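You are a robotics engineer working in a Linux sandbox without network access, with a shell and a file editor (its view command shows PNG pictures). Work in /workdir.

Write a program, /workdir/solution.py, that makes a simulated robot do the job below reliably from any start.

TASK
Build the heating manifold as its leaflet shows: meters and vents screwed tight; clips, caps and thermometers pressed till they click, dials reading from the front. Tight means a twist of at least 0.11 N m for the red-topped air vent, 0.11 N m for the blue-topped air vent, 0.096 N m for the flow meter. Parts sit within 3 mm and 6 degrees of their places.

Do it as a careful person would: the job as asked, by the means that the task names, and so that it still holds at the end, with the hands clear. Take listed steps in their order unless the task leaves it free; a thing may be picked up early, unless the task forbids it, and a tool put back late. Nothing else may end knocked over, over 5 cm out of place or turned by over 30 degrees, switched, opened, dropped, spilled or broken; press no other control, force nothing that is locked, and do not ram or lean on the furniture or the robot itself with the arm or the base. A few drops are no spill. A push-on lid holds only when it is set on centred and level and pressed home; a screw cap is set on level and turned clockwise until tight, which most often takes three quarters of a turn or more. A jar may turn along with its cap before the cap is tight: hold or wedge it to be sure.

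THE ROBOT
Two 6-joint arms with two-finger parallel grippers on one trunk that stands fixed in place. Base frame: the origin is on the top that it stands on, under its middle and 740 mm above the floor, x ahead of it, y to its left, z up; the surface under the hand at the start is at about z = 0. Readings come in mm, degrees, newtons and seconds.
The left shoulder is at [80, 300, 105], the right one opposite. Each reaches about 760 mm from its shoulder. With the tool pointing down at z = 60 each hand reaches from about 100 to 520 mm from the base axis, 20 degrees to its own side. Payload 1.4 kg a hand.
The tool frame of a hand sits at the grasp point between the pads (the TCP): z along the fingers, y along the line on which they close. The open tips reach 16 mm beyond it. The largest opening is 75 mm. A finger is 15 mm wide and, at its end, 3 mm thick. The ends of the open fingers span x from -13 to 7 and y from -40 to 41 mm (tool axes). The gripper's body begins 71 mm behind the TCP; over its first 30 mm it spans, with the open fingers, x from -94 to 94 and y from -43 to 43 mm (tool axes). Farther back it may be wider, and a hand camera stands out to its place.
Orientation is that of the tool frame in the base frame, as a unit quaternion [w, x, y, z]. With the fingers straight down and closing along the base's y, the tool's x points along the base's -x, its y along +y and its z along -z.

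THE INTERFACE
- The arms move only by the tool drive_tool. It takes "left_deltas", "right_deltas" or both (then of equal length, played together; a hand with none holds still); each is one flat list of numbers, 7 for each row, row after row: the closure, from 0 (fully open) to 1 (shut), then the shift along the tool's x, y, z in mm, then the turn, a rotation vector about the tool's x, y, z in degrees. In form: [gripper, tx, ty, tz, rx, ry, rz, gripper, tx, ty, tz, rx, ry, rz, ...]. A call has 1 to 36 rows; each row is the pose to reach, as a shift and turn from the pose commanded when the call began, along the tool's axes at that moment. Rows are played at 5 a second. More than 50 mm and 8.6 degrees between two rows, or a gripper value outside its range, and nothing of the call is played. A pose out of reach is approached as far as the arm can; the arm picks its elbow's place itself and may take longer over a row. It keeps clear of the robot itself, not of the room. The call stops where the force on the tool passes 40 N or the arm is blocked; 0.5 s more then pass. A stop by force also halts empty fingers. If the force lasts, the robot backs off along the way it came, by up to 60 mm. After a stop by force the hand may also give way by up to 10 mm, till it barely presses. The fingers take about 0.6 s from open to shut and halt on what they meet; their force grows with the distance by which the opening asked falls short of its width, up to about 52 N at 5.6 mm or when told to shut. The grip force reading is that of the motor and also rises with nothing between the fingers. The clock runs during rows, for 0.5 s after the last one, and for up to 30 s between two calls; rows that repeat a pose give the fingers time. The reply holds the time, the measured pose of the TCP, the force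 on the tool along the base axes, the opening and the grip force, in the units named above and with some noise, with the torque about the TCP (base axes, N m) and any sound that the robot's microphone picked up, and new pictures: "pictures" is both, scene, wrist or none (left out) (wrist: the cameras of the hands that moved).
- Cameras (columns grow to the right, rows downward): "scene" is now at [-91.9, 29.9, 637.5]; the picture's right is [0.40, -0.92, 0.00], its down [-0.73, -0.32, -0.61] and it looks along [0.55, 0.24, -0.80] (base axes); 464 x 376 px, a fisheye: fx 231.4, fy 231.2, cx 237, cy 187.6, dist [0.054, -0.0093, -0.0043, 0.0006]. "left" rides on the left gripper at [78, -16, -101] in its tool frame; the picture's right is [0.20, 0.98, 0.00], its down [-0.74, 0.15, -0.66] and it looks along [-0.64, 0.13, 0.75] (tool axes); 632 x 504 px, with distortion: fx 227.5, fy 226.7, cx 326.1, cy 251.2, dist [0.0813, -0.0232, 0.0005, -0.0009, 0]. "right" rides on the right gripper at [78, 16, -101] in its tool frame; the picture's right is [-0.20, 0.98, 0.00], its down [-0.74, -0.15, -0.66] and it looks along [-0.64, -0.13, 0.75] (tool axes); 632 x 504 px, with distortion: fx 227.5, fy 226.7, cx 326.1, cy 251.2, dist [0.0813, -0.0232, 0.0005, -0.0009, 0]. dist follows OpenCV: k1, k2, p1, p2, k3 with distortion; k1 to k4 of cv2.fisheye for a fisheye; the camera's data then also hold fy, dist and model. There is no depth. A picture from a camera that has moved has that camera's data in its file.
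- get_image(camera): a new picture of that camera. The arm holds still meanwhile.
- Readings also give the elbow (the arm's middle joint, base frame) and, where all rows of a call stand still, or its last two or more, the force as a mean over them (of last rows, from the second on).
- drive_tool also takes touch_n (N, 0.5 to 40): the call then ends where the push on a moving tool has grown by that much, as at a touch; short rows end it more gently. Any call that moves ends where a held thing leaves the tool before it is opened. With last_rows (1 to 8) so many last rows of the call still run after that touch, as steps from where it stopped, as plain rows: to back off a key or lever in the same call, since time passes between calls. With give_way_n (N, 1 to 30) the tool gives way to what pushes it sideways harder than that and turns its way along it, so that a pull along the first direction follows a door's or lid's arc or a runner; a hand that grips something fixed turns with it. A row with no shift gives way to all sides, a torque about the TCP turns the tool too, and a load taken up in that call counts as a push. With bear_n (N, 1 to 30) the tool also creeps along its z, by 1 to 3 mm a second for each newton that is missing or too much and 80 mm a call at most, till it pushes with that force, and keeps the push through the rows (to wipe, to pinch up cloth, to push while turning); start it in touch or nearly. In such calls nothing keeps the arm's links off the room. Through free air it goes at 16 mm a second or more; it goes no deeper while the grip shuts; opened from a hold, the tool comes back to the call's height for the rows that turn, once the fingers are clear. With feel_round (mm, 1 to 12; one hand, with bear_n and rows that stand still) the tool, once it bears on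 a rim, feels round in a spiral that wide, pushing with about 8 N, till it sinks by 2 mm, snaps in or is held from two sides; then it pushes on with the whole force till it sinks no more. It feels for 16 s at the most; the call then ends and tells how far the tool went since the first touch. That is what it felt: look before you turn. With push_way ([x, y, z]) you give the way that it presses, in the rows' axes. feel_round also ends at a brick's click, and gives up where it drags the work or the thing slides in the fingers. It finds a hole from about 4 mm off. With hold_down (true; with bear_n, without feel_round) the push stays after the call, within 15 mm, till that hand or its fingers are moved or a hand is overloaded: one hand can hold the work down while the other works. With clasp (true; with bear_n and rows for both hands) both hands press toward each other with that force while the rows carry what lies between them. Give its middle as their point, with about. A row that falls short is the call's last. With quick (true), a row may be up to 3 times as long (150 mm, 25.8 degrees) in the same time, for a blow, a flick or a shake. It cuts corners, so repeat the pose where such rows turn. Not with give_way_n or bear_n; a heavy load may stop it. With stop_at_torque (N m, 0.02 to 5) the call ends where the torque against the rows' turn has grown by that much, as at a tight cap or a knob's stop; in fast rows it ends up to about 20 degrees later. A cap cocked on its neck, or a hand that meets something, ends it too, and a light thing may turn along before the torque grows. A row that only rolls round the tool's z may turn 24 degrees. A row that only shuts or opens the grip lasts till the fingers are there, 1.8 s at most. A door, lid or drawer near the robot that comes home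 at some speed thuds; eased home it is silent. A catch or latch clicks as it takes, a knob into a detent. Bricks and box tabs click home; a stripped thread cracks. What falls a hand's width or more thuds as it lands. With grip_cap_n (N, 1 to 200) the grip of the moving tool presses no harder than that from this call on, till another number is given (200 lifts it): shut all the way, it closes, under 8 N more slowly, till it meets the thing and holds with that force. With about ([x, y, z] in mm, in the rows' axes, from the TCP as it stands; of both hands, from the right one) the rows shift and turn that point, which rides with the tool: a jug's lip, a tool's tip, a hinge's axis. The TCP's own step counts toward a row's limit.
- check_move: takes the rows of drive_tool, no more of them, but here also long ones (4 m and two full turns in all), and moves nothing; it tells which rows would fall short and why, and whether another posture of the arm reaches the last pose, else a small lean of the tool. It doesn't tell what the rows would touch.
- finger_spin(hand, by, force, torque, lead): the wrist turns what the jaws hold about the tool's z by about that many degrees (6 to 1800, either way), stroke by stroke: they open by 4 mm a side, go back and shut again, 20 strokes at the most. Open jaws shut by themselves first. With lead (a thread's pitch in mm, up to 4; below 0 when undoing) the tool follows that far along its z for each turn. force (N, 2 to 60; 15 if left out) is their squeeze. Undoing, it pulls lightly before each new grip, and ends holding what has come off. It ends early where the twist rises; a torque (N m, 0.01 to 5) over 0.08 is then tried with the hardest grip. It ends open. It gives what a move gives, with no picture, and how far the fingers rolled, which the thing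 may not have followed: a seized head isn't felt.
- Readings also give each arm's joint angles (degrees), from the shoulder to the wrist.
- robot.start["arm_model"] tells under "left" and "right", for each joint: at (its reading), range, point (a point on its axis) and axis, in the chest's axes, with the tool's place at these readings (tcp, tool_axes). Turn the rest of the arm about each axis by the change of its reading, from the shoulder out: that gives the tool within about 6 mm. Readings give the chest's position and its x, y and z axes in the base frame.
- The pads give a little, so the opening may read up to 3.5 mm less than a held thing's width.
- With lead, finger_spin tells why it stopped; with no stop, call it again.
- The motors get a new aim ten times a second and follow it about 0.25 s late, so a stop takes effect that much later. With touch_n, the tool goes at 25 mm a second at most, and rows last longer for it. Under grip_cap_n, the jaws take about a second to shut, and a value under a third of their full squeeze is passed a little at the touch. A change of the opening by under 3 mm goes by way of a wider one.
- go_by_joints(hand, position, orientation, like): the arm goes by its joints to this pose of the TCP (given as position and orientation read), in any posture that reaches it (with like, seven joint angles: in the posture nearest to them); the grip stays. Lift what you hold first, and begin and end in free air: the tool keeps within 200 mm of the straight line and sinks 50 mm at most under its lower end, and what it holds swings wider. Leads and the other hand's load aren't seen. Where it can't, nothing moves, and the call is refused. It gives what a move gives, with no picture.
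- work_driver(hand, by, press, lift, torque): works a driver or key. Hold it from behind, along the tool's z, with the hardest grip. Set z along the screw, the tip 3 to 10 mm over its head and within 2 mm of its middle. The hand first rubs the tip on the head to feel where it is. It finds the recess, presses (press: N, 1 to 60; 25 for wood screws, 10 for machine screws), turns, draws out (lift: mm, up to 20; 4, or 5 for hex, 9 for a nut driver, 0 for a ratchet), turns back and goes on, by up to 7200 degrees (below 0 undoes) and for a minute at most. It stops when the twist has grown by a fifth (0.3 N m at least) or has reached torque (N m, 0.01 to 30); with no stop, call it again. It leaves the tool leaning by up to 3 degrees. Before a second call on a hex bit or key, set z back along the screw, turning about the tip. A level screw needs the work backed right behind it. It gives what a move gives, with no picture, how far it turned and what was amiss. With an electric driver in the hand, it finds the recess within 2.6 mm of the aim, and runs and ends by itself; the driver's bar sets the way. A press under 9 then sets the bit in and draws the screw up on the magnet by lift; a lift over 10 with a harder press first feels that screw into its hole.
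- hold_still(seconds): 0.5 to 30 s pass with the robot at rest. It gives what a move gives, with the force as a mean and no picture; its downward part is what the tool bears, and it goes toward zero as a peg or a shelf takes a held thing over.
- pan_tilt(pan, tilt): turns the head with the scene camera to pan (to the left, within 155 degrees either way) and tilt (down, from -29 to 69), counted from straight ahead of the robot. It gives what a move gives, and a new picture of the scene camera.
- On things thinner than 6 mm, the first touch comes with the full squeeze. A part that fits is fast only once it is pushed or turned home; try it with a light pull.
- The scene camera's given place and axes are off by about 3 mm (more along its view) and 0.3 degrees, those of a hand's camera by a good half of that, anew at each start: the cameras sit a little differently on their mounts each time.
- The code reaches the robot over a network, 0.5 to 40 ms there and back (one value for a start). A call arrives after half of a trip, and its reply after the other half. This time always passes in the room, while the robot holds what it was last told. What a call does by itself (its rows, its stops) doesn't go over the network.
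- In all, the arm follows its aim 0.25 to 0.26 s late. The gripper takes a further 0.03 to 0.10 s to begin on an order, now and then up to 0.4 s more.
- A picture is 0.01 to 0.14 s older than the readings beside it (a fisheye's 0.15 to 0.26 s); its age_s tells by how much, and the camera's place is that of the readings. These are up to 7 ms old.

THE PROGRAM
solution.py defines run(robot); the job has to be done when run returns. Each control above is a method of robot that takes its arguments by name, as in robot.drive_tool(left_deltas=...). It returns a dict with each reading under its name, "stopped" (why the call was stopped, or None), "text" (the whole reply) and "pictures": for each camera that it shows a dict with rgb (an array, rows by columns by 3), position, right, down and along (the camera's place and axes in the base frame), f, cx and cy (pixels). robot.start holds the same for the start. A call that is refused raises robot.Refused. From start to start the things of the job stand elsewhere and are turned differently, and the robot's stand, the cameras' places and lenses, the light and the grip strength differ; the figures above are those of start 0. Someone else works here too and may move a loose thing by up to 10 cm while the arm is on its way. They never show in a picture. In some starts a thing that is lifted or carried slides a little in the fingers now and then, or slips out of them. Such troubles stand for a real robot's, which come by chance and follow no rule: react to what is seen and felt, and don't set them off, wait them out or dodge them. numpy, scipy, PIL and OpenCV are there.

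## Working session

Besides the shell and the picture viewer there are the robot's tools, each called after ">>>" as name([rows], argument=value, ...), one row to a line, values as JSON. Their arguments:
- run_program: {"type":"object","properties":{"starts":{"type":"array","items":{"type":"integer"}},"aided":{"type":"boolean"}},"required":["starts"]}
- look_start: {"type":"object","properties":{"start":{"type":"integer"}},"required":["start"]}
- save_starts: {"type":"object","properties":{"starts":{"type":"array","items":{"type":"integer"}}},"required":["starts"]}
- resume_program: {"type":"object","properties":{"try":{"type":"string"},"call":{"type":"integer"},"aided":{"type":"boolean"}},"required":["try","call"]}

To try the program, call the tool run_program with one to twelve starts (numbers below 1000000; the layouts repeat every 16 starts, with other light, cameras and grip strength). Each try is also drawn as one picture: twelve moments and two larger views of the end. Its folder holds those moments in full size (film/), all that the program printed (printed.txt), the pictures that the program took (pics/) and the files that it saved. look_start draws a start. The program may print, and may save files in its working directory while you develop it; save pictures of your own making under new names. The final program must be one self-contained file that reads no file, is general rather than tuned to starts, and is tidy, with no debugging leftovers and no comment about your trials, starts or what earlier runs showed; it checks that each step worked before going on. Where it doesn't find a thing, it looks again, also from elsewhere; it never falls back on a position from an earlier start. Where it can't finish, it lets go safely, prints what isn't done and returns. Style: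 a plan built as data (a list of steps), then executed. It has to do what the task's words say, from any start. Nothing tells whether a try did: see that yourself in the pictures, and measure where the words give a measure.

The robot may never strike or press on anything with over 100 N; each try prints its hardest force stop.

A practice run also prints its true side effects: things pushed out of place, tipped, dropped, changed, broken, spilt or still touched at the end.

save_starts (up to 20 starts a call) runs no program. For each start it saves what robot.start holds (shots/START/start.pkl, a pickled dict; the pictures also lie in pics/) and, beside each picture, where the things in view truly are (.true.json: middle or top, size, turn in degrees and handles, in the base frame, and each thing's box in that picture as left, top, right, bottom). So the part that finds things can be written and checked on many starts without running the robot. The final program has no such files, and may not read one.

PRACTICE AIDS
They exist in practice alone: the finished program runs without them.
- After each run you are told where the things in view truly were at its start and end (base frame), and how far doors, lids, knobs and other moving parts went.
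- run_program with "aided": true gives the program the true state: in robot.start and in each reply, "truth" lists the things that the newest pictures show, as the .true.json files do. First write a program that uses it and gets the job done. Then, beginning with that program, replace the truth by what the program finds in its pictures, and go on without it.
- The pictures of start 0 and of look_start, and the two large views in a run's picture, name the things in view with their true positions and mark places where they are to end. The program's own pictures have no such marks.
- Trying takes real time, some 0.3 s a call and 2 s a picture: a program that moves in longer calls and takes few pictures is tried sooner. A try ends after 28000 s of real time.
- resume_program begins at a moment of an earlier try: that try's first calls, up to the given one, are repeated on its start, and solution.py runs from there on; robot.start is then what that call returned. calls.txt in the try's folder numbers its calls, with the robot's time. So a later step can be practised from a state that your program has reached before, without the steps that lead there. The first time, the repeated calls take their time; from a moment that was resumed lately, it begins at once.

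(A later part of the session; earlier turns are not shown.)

View /workdir/tmp/a.png

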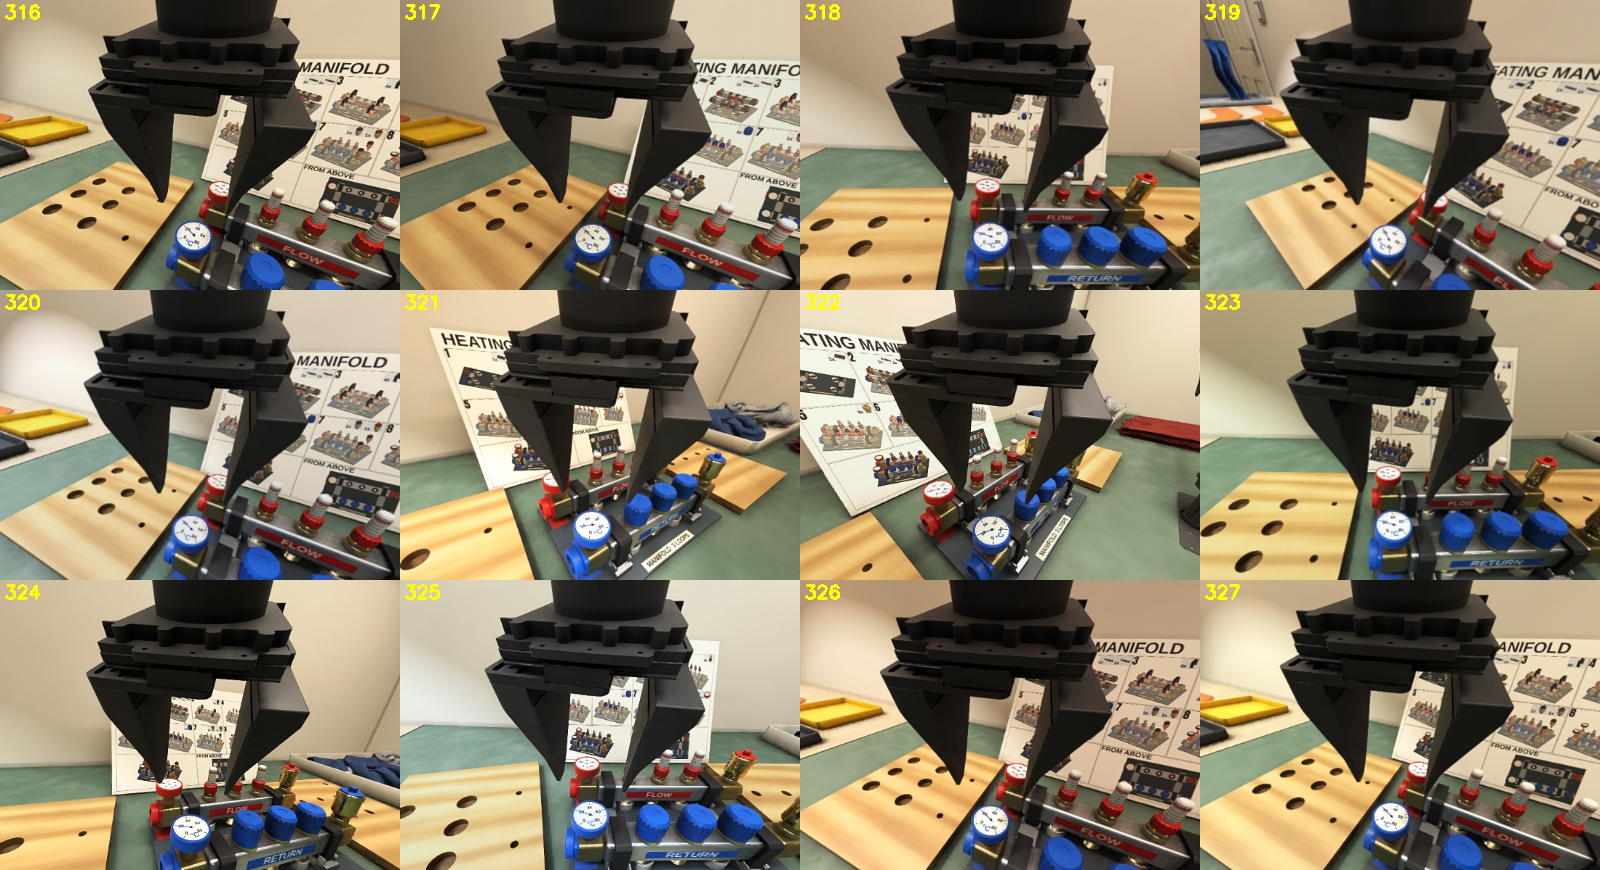

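View /workdir/tmp/b.png

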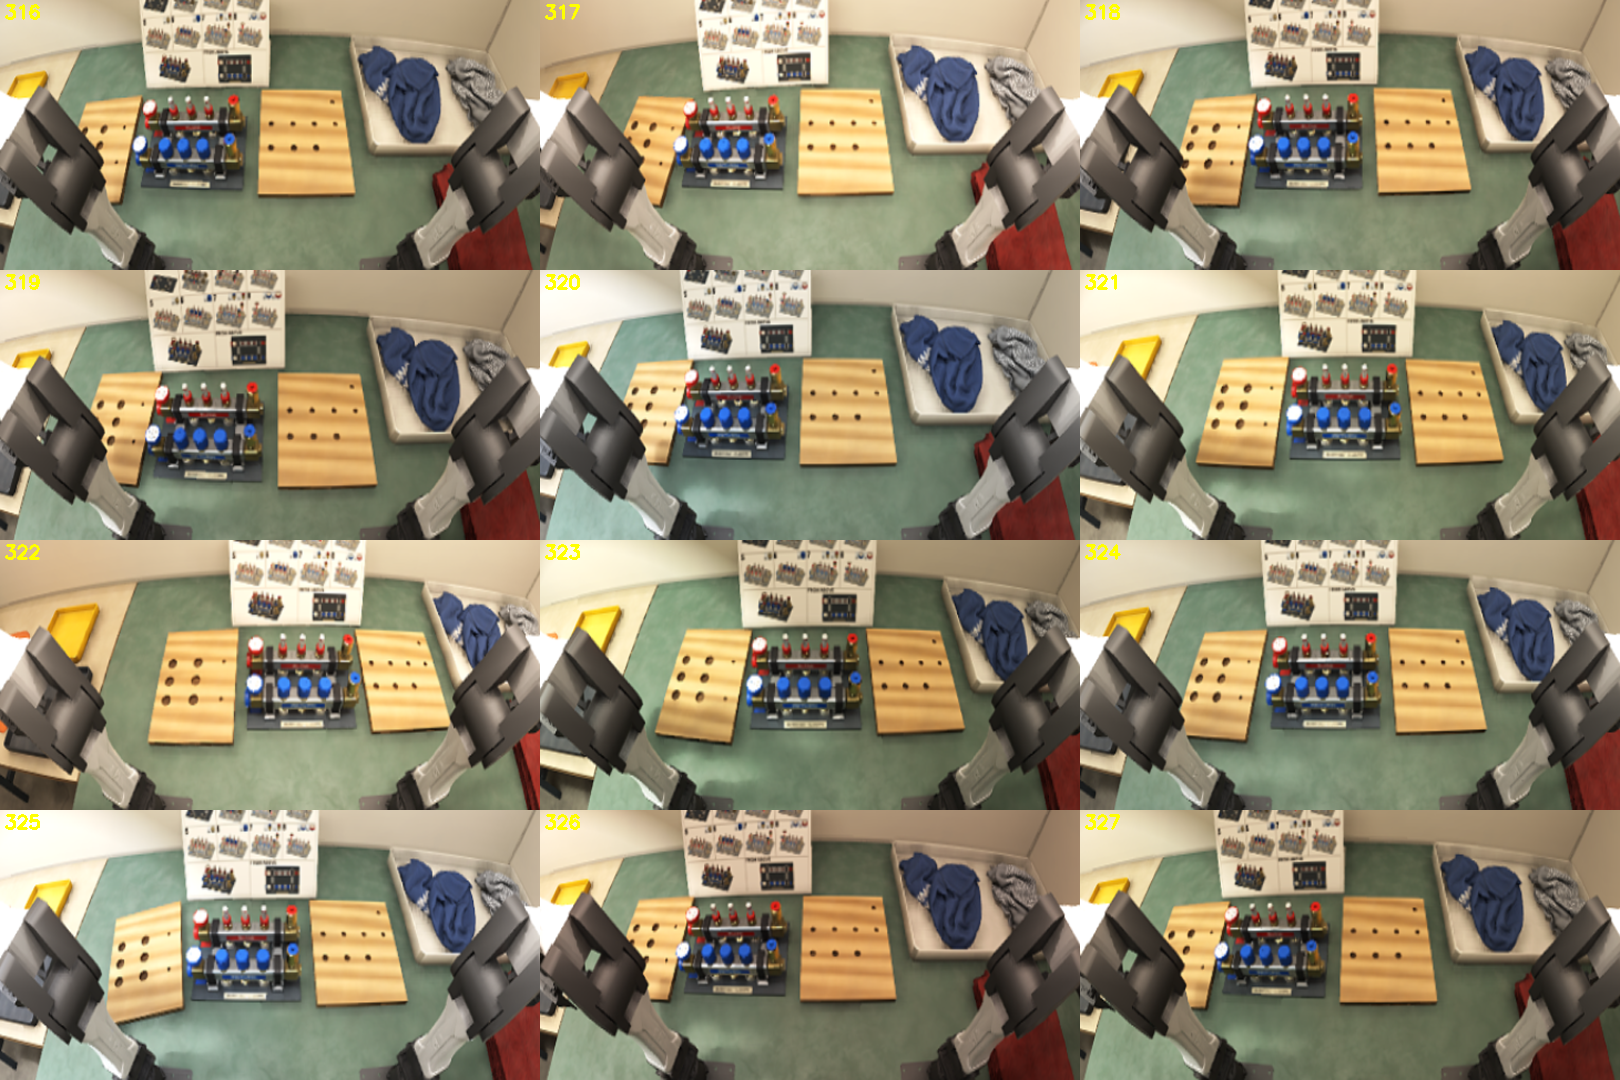

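View /workdir/runs/032_start323/film.png

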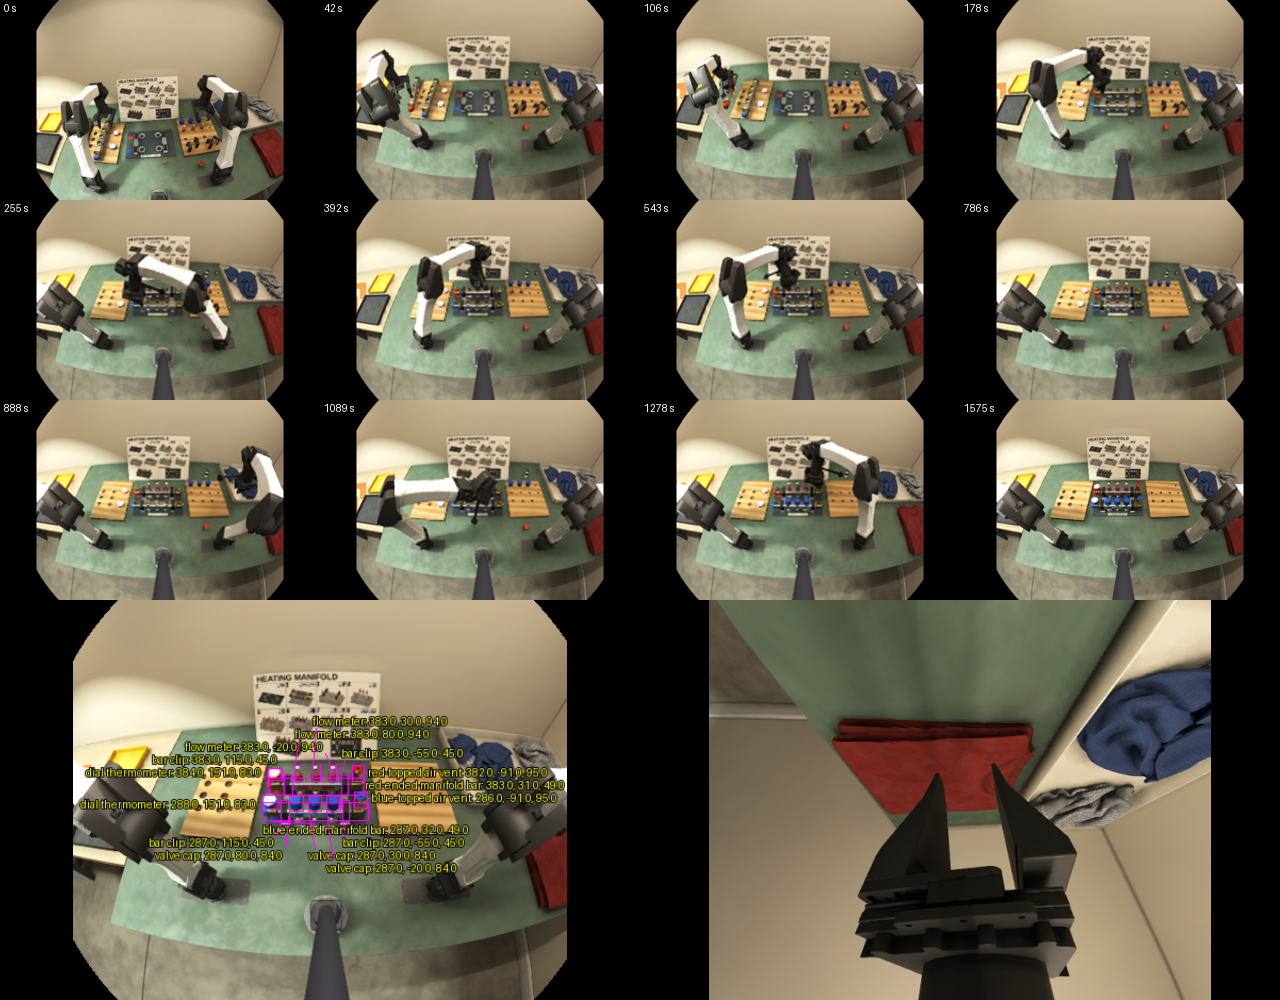

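```bash
cd /workdir && ls runs/032_start323/pics | grep png | tr '\n' ' '; echo; awk '$2>640 && $2<1080' runs/032_start323/calls.txt | awk '{printf "%s:%s:%s ", $1,$2,substr($4,1,6)}'; echo; echo; ls runs/032_start326/pics | grep png | tr '\n' ' '; echo; awk '$2>980 && $2<1250' runs/032_start326/calls.txt | awk '{printf "%s:%s:%s ", $1,$2,substr($4,1,6)}'; echo; cat runs/032_start323/pics/$(ls runs/032_start323/pics | grep json | head -30 | tail -1); grep -n "stopped on its way" solution.py
```

```text
000_left.png 000_right.png 000_scene.png 004_scene.png 007_right.png 009_right.png 012_right.png 015_right.png 018_right.png 019_scene.png 023_left.png 025_left.png 028_left.png 031_left.png 034_left.png 035_scene.png 038_left.png 041_left.png 047_left.png 057_left.png 060_left.png 062_left.png 067_left.png 076_left.png 078_left.png 082_left.png 087_left.png 103_left.png 107_right.png 109_right.png 113_right.png 130_right.png 133_right.png 135_right.png 140_right.png 154_right.png 156_right.png 158_right.png 164_right.png 176_right.png 179_right.png 181_right.png 185_right.png 194_right.png 197_left.png 249_left.png 253_right.png 255_right.png 259_right.png 271_right.png 274_left.png 325_left.png 328_right.png 330_right.png 334_right.png 347_right.png 349_right.png 404_right.png 408_left.png 410_left.png 414_left.png 424_left.png 427_right.png 430_right.png 434_right.png 436_scene.png 438_right.png 440_right.png 444_right.png 455_right.png 457_right.png 461_right.png 464_right.png 466_right.png 468_right.png 471_right.png 474_right.png 479_right.png 487_right.png 489_right.png 493_right.png 498_right.png 500_scene.png 502_right.png 505_left.png 507_left.png 509_left.png 514_right.png 520_left.png 523_left.png 527_left.png 536_left.png 538_left.png 543_left.png 552_left.png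 555_right.png 557_right.png 561_right.png 573_right.png 575_right.png 577_right.png 582_right.png 592_right.png 594_right.png 596_right.png 600_right.png 613_right.png 618_left.png 620_left.png 624_left.png 634_left.png 637_right.png 687_right.png 689_right.png 691_right.png 695_right.png 702_right.png 705_left.png 756_left.png 758_left.png 761_left.png 765_left.png 775_left.png 777_left.png 779_left.png 783_left.png 793_left.png 
299:641.9:drive_ 300:645.2:drive_ 301:646.3:drive_ 302:647.2:drive_ 303:648.4:drive_ 304:650.7:drive_ 305:650.7:get_im 306:654.3:drive_ 307:654.3:get_im 308:656.7:drive_ 309:658.0:drive_ 310:659.4:drive_ 311:663.1:drive_ 312:664.2:drive_ 313:667.8:drive_ 314:669.4:drive_ 315:673.9:drive_ 316:675.0:drive_ 317:678.7:drive_ 318:680.2:drive_ 319:684.8:drive_ 320:685.9:drive_ 321:689.4:drive_ 322:690.9:drive_ 323:695.4:drive_ 324:696.5:drive_ 325:700.3:drive_ 326:701.8:drive_ 327:707.1:drive_ 328:708.2:drive_ 329:711.9:drive_ 330:713.2:drive_ 331:717.8:drive_ 332:719.4:drive_ 333:723.1:drive_ 334:724.6:drive_ 335:729.1:drive_ 336:730.3:drive_ 337:734.1:drive_ 338:735.4:drive_ 339:739.9:drive_ 340:741.0:drive_ 341:744.7:drive_ 342:746.2:drive_ 343:750.8:drive_ 344:751.9:drive_ 345:755.4:drive_ 346:756.9:drive_ 347:763.5:drive_ 348:764.6:drive_ 349:768.3:drive_ 350:769.8:drive_ 351:770.8:drive_ 352:771.9:drive_ 353:772.6:drive_ 354:774.0:drive_ 355:775.9:drive_ 356:777.0:drive_ 357:777.9:drive_ 358:780.2:drive_ 359:780.2:get_im 360:786.5:drive_ 361:793.5:drive_ 362:793.5:get_im 363:795.9:drive_ 364:795.9:get_im 365:797.1:drive_ 366:799.4:drive_ 367:803.6:drive_ 368:803.6:get_im 369:805.0:drive_ 370:806.3:drive_ 371:807.6:drive_ 372:809.2:drive_ 373:810.7:drive_ 374:811.8:drive_ 375:812.7:drive_ 376:813.8:drive_ 377:816.1:drive_ 378:816.1:get_im 379:821.0:drive_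 380:827.4:drive_ 381:827.4:get_im 382:829.8:drive_ 383:829.8:get_im 384:831.0:drive_ 385:833.6:drive_ 386:836.7:drive_ 387:836.7:get_im 388:842.5:drive_ 389:843.6:pan_ti 390:849.8:drive_ 391:849.8:get_im 392:852.9:drive_ 393:852.9:get_im 394:854.0:drive_ 395:856.4:drive_ 396:862.8:drive_ 397:862.8:get_im 398:864.5:drive_ 399:865.8:drive_ 400:867.1:drive_ 401:868.6:drive_ 402:870.1:drive_ 403:871.6:drive_ 404:872.7:drive_ 405:873.9:drive_ 406:875.0:drive_ 407:877.3:drive_ 408:877.3:get_im 409:884.2:drive_ 410:884.2:get_im 411:888.2:drive_ 412:894.8:drive_ 413:894.8:get_im 414:898.7:drive_ 415:902.6:drive_ 416:902.6:get_im 417:906.6:drive_ 418:909.1:get_im 419:913.0:drive_ 420:913.0:get_im 421:917.0:drive_ 422:922.7:drive_ 423:922.7:get_im 424:925.8:drive_ 425:927.2:drive_ 426:927.2:get_im 427:928.4:drive_ 428:930.7:drive_ 429:936.1:drive_ 430:936.1:get_im 431:938.5:drive_ 432:941.7:drive_ 433:947.4:drive_ 434:950.7:drive_ 435:951.6:drive_ 436:952.7:drive_ 437:955.0:drive_ 438:955.0:get_im 439:959.4:drive_ 440:959.4:get_im 441:961.3:drive_ 442:962.0:drive_ 443:962.7:drive_ 444:962.7:get_im 445:963.5:drive_ 446:964.2:drive_ 447:964.9:drive_ 448:968.0:drive_ 449:968.0:get_im 450:974.2:drive_ 451:975.3:pan_ti 452:980.0:drive_ 453:980.0:get_im 454:985.4:drive_ 455:987.9:drive_ 456:987.9:get_im 457:993.4:drive_ 458:993.5:get_im 459:1000.3:drive_ 460:1000.3:get_im 461:1004.7:drive_ 462:1012.8:drive_ 463:1020.5:drive_ 464:1021.5:drive_ 465:1021.5:get_im 466:1025.5:drive_ 467:1034.5:drive_ 468:1042.5:drive_ 469:1044.2:drive_ 470:1044.2:get_im 471:1047.8:drive_ 472:1049.1:drive_ 473:1049.1:get_im 474:1050.3:drive_ 475:1052.6:drive_ 476:1057.0:drive_ 477:1057.0:get_im 478:1058.5:drive_ 479:1059.8:drive_ 480:1061.1:drive_ 481:1062.8:drive_ 482:1063.8:drive_ 483:1064.9:drive_ 484:1067.2:drive_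 485:1070.9:drive_ 486:1070.9:get_im 487:1074.1:drive_ 488:1074.1:get_im 489:1075.4:drive_ 490:1077.7:drive_ 

000_left.png 000_right.png 000_scene.png 004_scene.png 007_right.png 009_right.png 012_right.png 015_right.png 018_right.png 019_scene.png 023_left.png 025_left.png 028_left.png 031_left.png 034_left.png 035_scene.png 038_scene.png 041_left.png 043_left.png 046_left.png 050_left.png 052_left.png 058_left.png 068_left.png 071_left.png 073_left.png 078_left.png 087_left.png 089_left.png 091_left.png 096_left.png 111_left.png 113_left.png 115_left.png 120_left.png 133_left.png 136_left.png 138_left.png 142_left.png 158_left.png 161_right.png 164_right.png 168_right.png 181_right.png 185_left.png 187_left.png 191_left.png 200_left.png 202_left.png 254_left.png 256_left.png 259_left.png 264_left.png 273_left.png 275_left.png 326_left.png 328_left.png 330_left.png 334_left.png 342_left.png 344_left.png 394_left.png 396_left.png 398_left.png 402_left.png 410_left.png 412_left.png 414_left.png 419_left.png 429_left.png 432_right.png 434_right.png 438_right.png 447_right.png 450_left.png 452_left.png 456_left.png 465_left.png 467_left.png 470_left.png 475_left.png 488_left.png 491_right.png 493_right.png 498_right.png 509_right.png 511_right.png 513_right.png 517_right.png 524_right.png 528_left.png 577_left.png 580_right.png 582_right.png 587_right.png 590_left.png 592_left.png 596_left.png 598_left.png 601_left.png 605_left.png 614_left.png 616_left.png 665_left.png 667_left.png 671_left.png 675_left.png 683_left.png 685_left.png 687_left.png 691_left.png 700_left.png 
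481:983.5:drive_ 482:984.4:drive_ 483:987.9:drive_ 484:989.5:drive_ 485:994.4:drive_ 486:995.7:drive_ 487:999.5:drive_ 488:1000.8:drive_ 489:1006.5:drive_ 490:1007.6:drive_ 491:1011.2:drive_ 492:1012.5:drive_ 493:1016.2:drive_ 494:1017.4:drive_ 495:1021.1:drive_ 496:1022.6:drive_ 497:1027.2:drive_ 498:1028.3:drive_ 499:1031.8:drive_ 500:1033.2:drive_ 501:1037.7:drive_ 502:1038.8:drive_ 503:1042.4:drive_ 504:1043.7:drive_ 505:1047.7:drive_ 506:1048.8:drive_ 507:1052.3:drive_ 508:1053.8:drive_ 509:1057.6:drive_ 510:1058.5:drive_ 511:1062.2:drive_ 512:1063.8:drive_ 513:1068.7:drive_ 514:1069.8:drive_ 515:1073.6:drive_ 516:1074.9:drive_ 517:1075.9:drive_ 518:1077.0:drive_ 519:1077.8:drive_ 520:1079.1:drive_ 521:1081.0:drive_ 522:1082.2:drive_ 523:1083.1:drive_ 524:1085.4:drive_ 525:1085.4:get_im 526:1089.8:drive_ 527:1095.6:drive_ 528:1095.6:get_im 529:1098.0:drive_ 530:1098.0:get_im 531:1099.2:drive_ 532:1101.5:drive_ 533:1104.0:drive_ 534:1106.6:drive_ 535:1106.6:get_im 536:1113.2:drive_ 537:1120.7:drive_ 538:1120.7:get_im 539:1123.8:drive_ 540:1123.8:get_im 541:1125.0:drive_ 542:1127.5:drive_ 543:1130.6:drive_ 544:1130.7:get_im 545:1136.0:drive_ 546:1136.0:get_im 547:1139.2:drive_ 548:1139.2:get_im 549:1140.5:drive_ 550:1142.8:drive_ 551:1149.7:drive_ 552:1149.7:get_im 553:1151.3:drive_ 554:1152.7:drive_ 555:1154.0:drive_ 556:1155.5:drive_ 557:1156.7:drive_ 558:1157.6:drive_ 559:1158.7:drive_ 560:1161.0:drive_ 561:1161.0:get_im 562:1169.3:drive_ 563:1169.3:get_im 564:1171.8:drive_ 565:1173.1:drive_ 566:1176.8:drive_ 567:1178.0:drive_ 568:1181.5:drive_ 569:1183.0:drive_ 570:1186.8:drive_ 571:1187.9:drive_ 572:1191.4:drive_ 573:1193.0:drive_ 574:1197.9:drive_ 575:1199.0:drive_ 576:1202.6:drive_ 577:1203.9:drive_ 578:1208.8:drive_ 579:1210.0:drive_ 580:1213.5:drive_ 581:1215.0:drive_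 582:1219.6:drive_ 583:1220.5:drive_ 584:1224.0:drive_ 585:1225.4:drive_ 586:1230.3:drive_ 587:1231.4:drive_ 588:1235.0:drive_ 589:1236.3:drive_ 590:1240.4:drive_ 591:1241.5:drive_ 592:1245.1:drive_ 593:1246.4:drive_ 
{"position": [270.6, -337.1, 131.9], "right": [-0.9753, 0.2152, 0.0494], "down": [0.1643, 0.5581, 0.8134], "along": [0.1474, 0.8014, -0.5796], "f": 227.5, "cx": 326.1, "cy": 251.2, "fy": 226.7, "dist": [0.0813, -0.0232, 0.0005, -0.0009, 0], "model": "radial", "age_s": 0.03}1957:            raise Trouble("the arm was stopped on its way")
```

```bash
cd /workdir && cat > dev/sheet2.py <<'EOF'
import cv2,sys,glob,numpy as np
d=sys.argv[1];out=sys.argv[2];A=[]
for n in sys.argv[3:]:
    p=glob.glob('%s/pics/%03d_*.png'%(d,int(n)))[0]
    im=cv2.imread(p)
    if 'scene' not in p: im=im[::-1,::-1]
    im=cv2.resize(np.ascontiguousarray(im),(500,400));cv2.putText(im,p.split('/')[-1],(4,18),0,.6,(0,255,255),2);A.append(im)
while len(A)%4: A.append(A[0]*0)
cv2.imwrite(out,np.vstack([np.hstack(A[i:i+4]) for i in range(0,len(A),4)]))
EOF
python dev/sheet2.py runs/032_start323 tmp/a.png 424 434 444 455 466 479 487 493 498 509 527 552
python dev/sheet2.py runs/032_start326 tmp/b.png 580 582 587 590 592 596 598 601 605 614 616 665
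sed -n 1925,1975p solution.py
```

```text
            arm.held.pose = arm.pose @ arm.in_hand
        return arm.bodies() + [arm.held] * bool(arm.held)

    def view(self, picture):
        robot = [body for arm in self.arms for body in arm.links() + self.in_view_of(arm)]
        return View(picture, robot, self.world.table)

    def look(self, arm):
        """A picture from a hand, located by the landmarks in it. It is taken again if the arm was still swaying."""
        for pause in (0, 1):
            if pause:
                self.robot.hold_still(seconds=pause)
            arm.model.unsettle()
            picture = arm.picture()
            if self.world.locate(picture, arm, self.in_view_of(arm)):
                break
        return picture

    def overview(self):
        view = self.view(self.head.take(self.robot.pan_tilt(pan=0, tilt=55)))
        if self.world.plate:
            self.world.locate(view.picture, self.head, view.robot)
        return view

    def travel(self, arm, goal, then=None):
        """Takes the hand through free air to a pose, and then straight on to another."""
        for other in self.arms:
            if other is not arm and goal is not arm.parking:
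                self.park(other)
        arm.model.unsettle()
        path = arm.paced(free_way(arm, self.world.room(), arm.model.angles_for(goal)))
        if not (arm.follow(path) if then is None else arm.arrive(path + arm.line(then, 15, goal))):
            raise Trouble("the arm was stopped on its way")

    def park(self, arm):
        if not arm.parked:
            self.travel(arm, arm.parking)

    def sides(self, arm, point):
        """Pictures of a point: from where the hand is, and then from other sides, in case it glares."""
        eyes = []
        for _ in range(4):
            if eyes:
                value, frame = self.lookouts[arm].beside(self.world.room(), point, eyes)
                if not value:
                    return
                arm.opening = FULL_OPENING
                self.travel(arm, frame)
            picture = self.look(arm)
            eyes.append(picture.pose[:3, 3])
            yield picture
```

View /workdir/tmp/a.png

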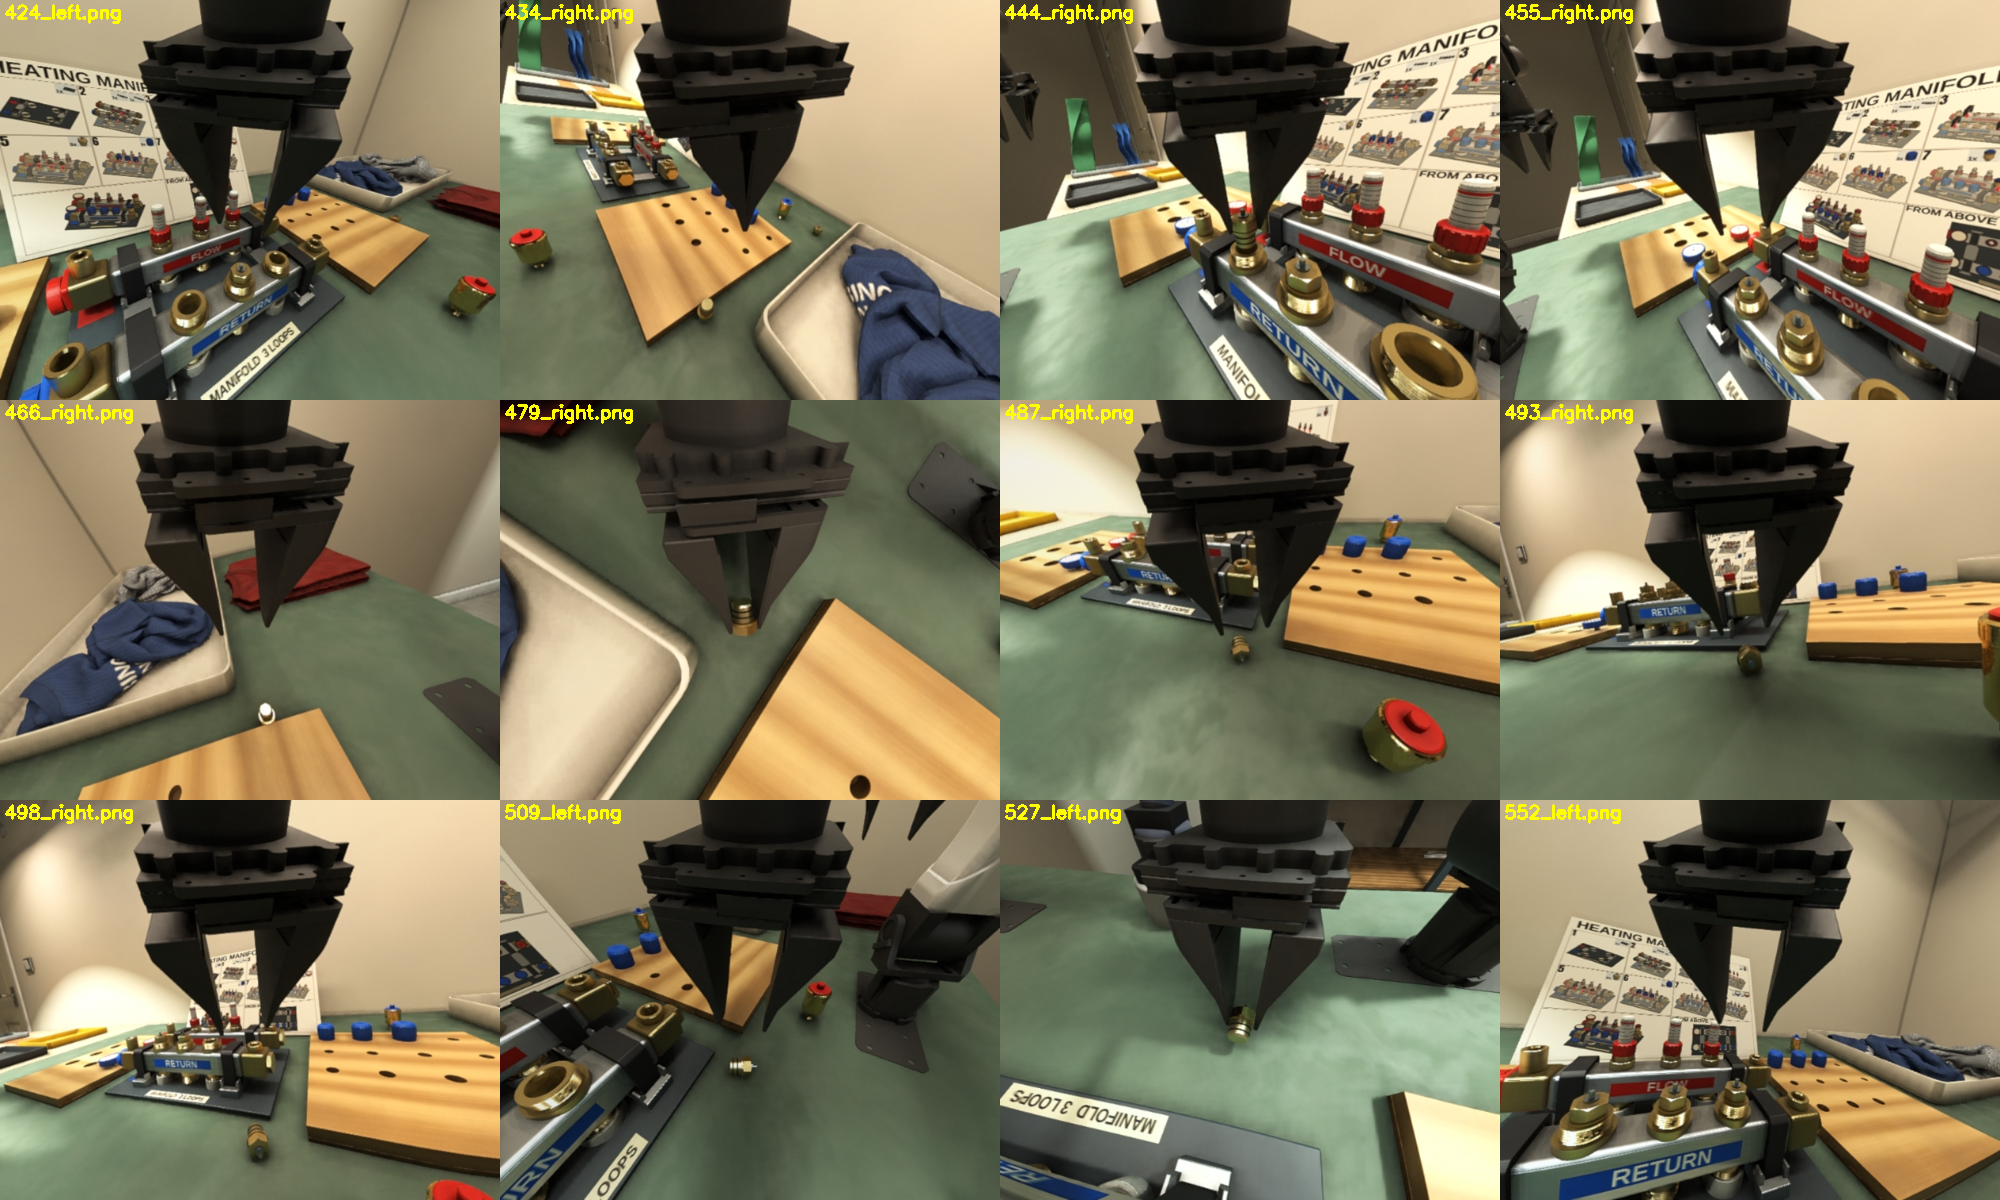

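View /workdir/tmp/b.png

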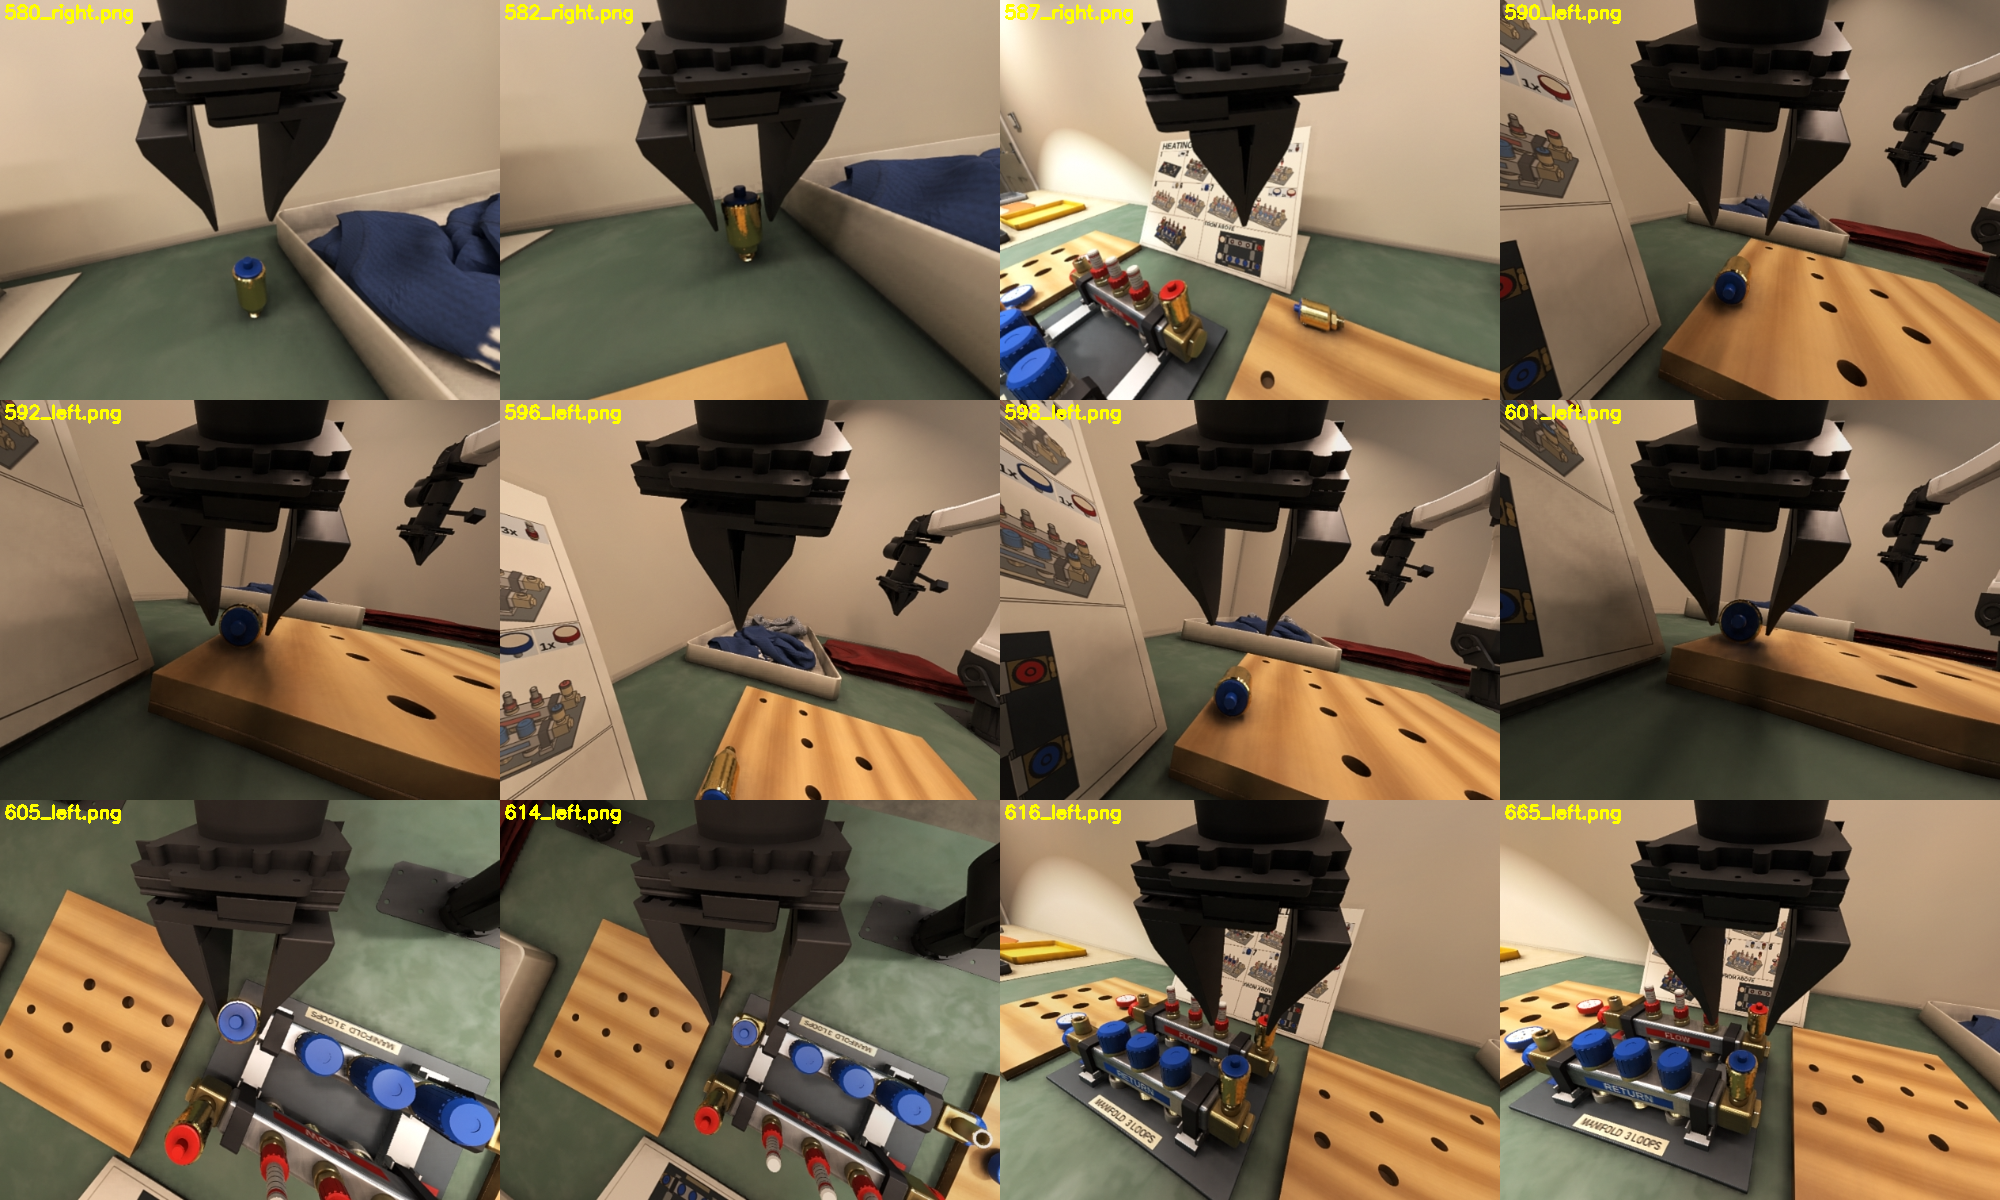

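```bash
cd /workdir && md5sum solution.py runs/031_start304/solution.py runs/032_start327/solution.py && python -c "import ast;ast.parse(open('solution.py').read());print('parses')" && grep -nE "open\(|truth|pickle|imwrite|imread|np\.(load|save)|TODO|debug|trace" solution.py; echo "--- prints"; grep -n "print(" solution.py; echo "--- imports"; grep -nE "^(import|from) " solution.py; echo "--- incidents"; for d in runs/031_* runs/032_*; do n=$(grep -vc "The manifold is built." $d/printed.txt); b=$(grep -c "The manifold is built." $d/printed.txt); echo "$(basename $d) built=$b notes=$n $(grep -v 'The manifold is built.' $d/printed.txt | sed 's/.*: //' | sort -u | tr '\n' ';')"; done; echo
```

```text
c8a7a013d202bc61dd1a18c921d1f0fd  solution.py
c8a7a013d202bc61dd1a18c921d1f0fd  runs/031_start304/solution.py
c8a7a013d202bc61dd1a18c921d1f0fd  runs/032_start327/solution.py
parses
--- prints
2333:                print(f"{step}: {trouble}")
2545:                print(f"{arm.side} arm: {trouble}")
2556:        print(f"Stopping: {trouble}")
2559:        print(f"Not done: {step}")
2561:        print("The manifold is built.")
--- imports
8:import copy
9:import functools
10:import itertools
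11:from dataclasses import dataclass
13:import cv2
14:import numpy as np
15:from scipy.linalg import block_diag
16:from scipy.spatial import ConvexHull
17:from scipy.spatial.transform import Rotation
--- incidents
031_start304 built=1 notes=0 
031_start305 built=1 notes=0 
031_start306 built=1 notes=0 
031_start307 built=1 notes=0 
031_start308 built=1 notes=0 
031_start309 built=1 notes=1 the red vent slipped out of the fingers;
031_start310 built=1 notes=1 the part does not go in;
031_start311 built=1 notes=0 
031_start312 built=1 notes=1 the valve cap is not where it was seen;
031_start313 built=1 notes=0 
031_start314 built=1 notes=2 the blue thermometer has shifted;the part does not go in;
031_start315 built=1 notes=0 
032_start316 built=1 notes=1 the blue bar slipped out of the fingers;
032_start317 built=1 notes=1 the blue thermometer has shifted;
032_start318 built=1 notes=0 
032_start319 built=1 notes=0 
032_start320 built=1 notes=0 
032_start321 built=1 notes=0 
032_start322 built=1 notes=0 
032_start323 built=1 notes=10 no valve insert is within reach;the fingers do not get round the valve insert;the valve insert cannot be set in as it is held;the valve insert has shifted;the valve insert slipped out of the fingers;
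032_start324 built=1 notes=0 
032_start325 built=1 notes=1 the valve cap is not where it was seen;
032_start326 built=1 notes=2 the arm was stopped on its way;the blue vent slipped out of the fingers;
032_start327 built=1 notes=1 the blue thermometer has shifted;
```

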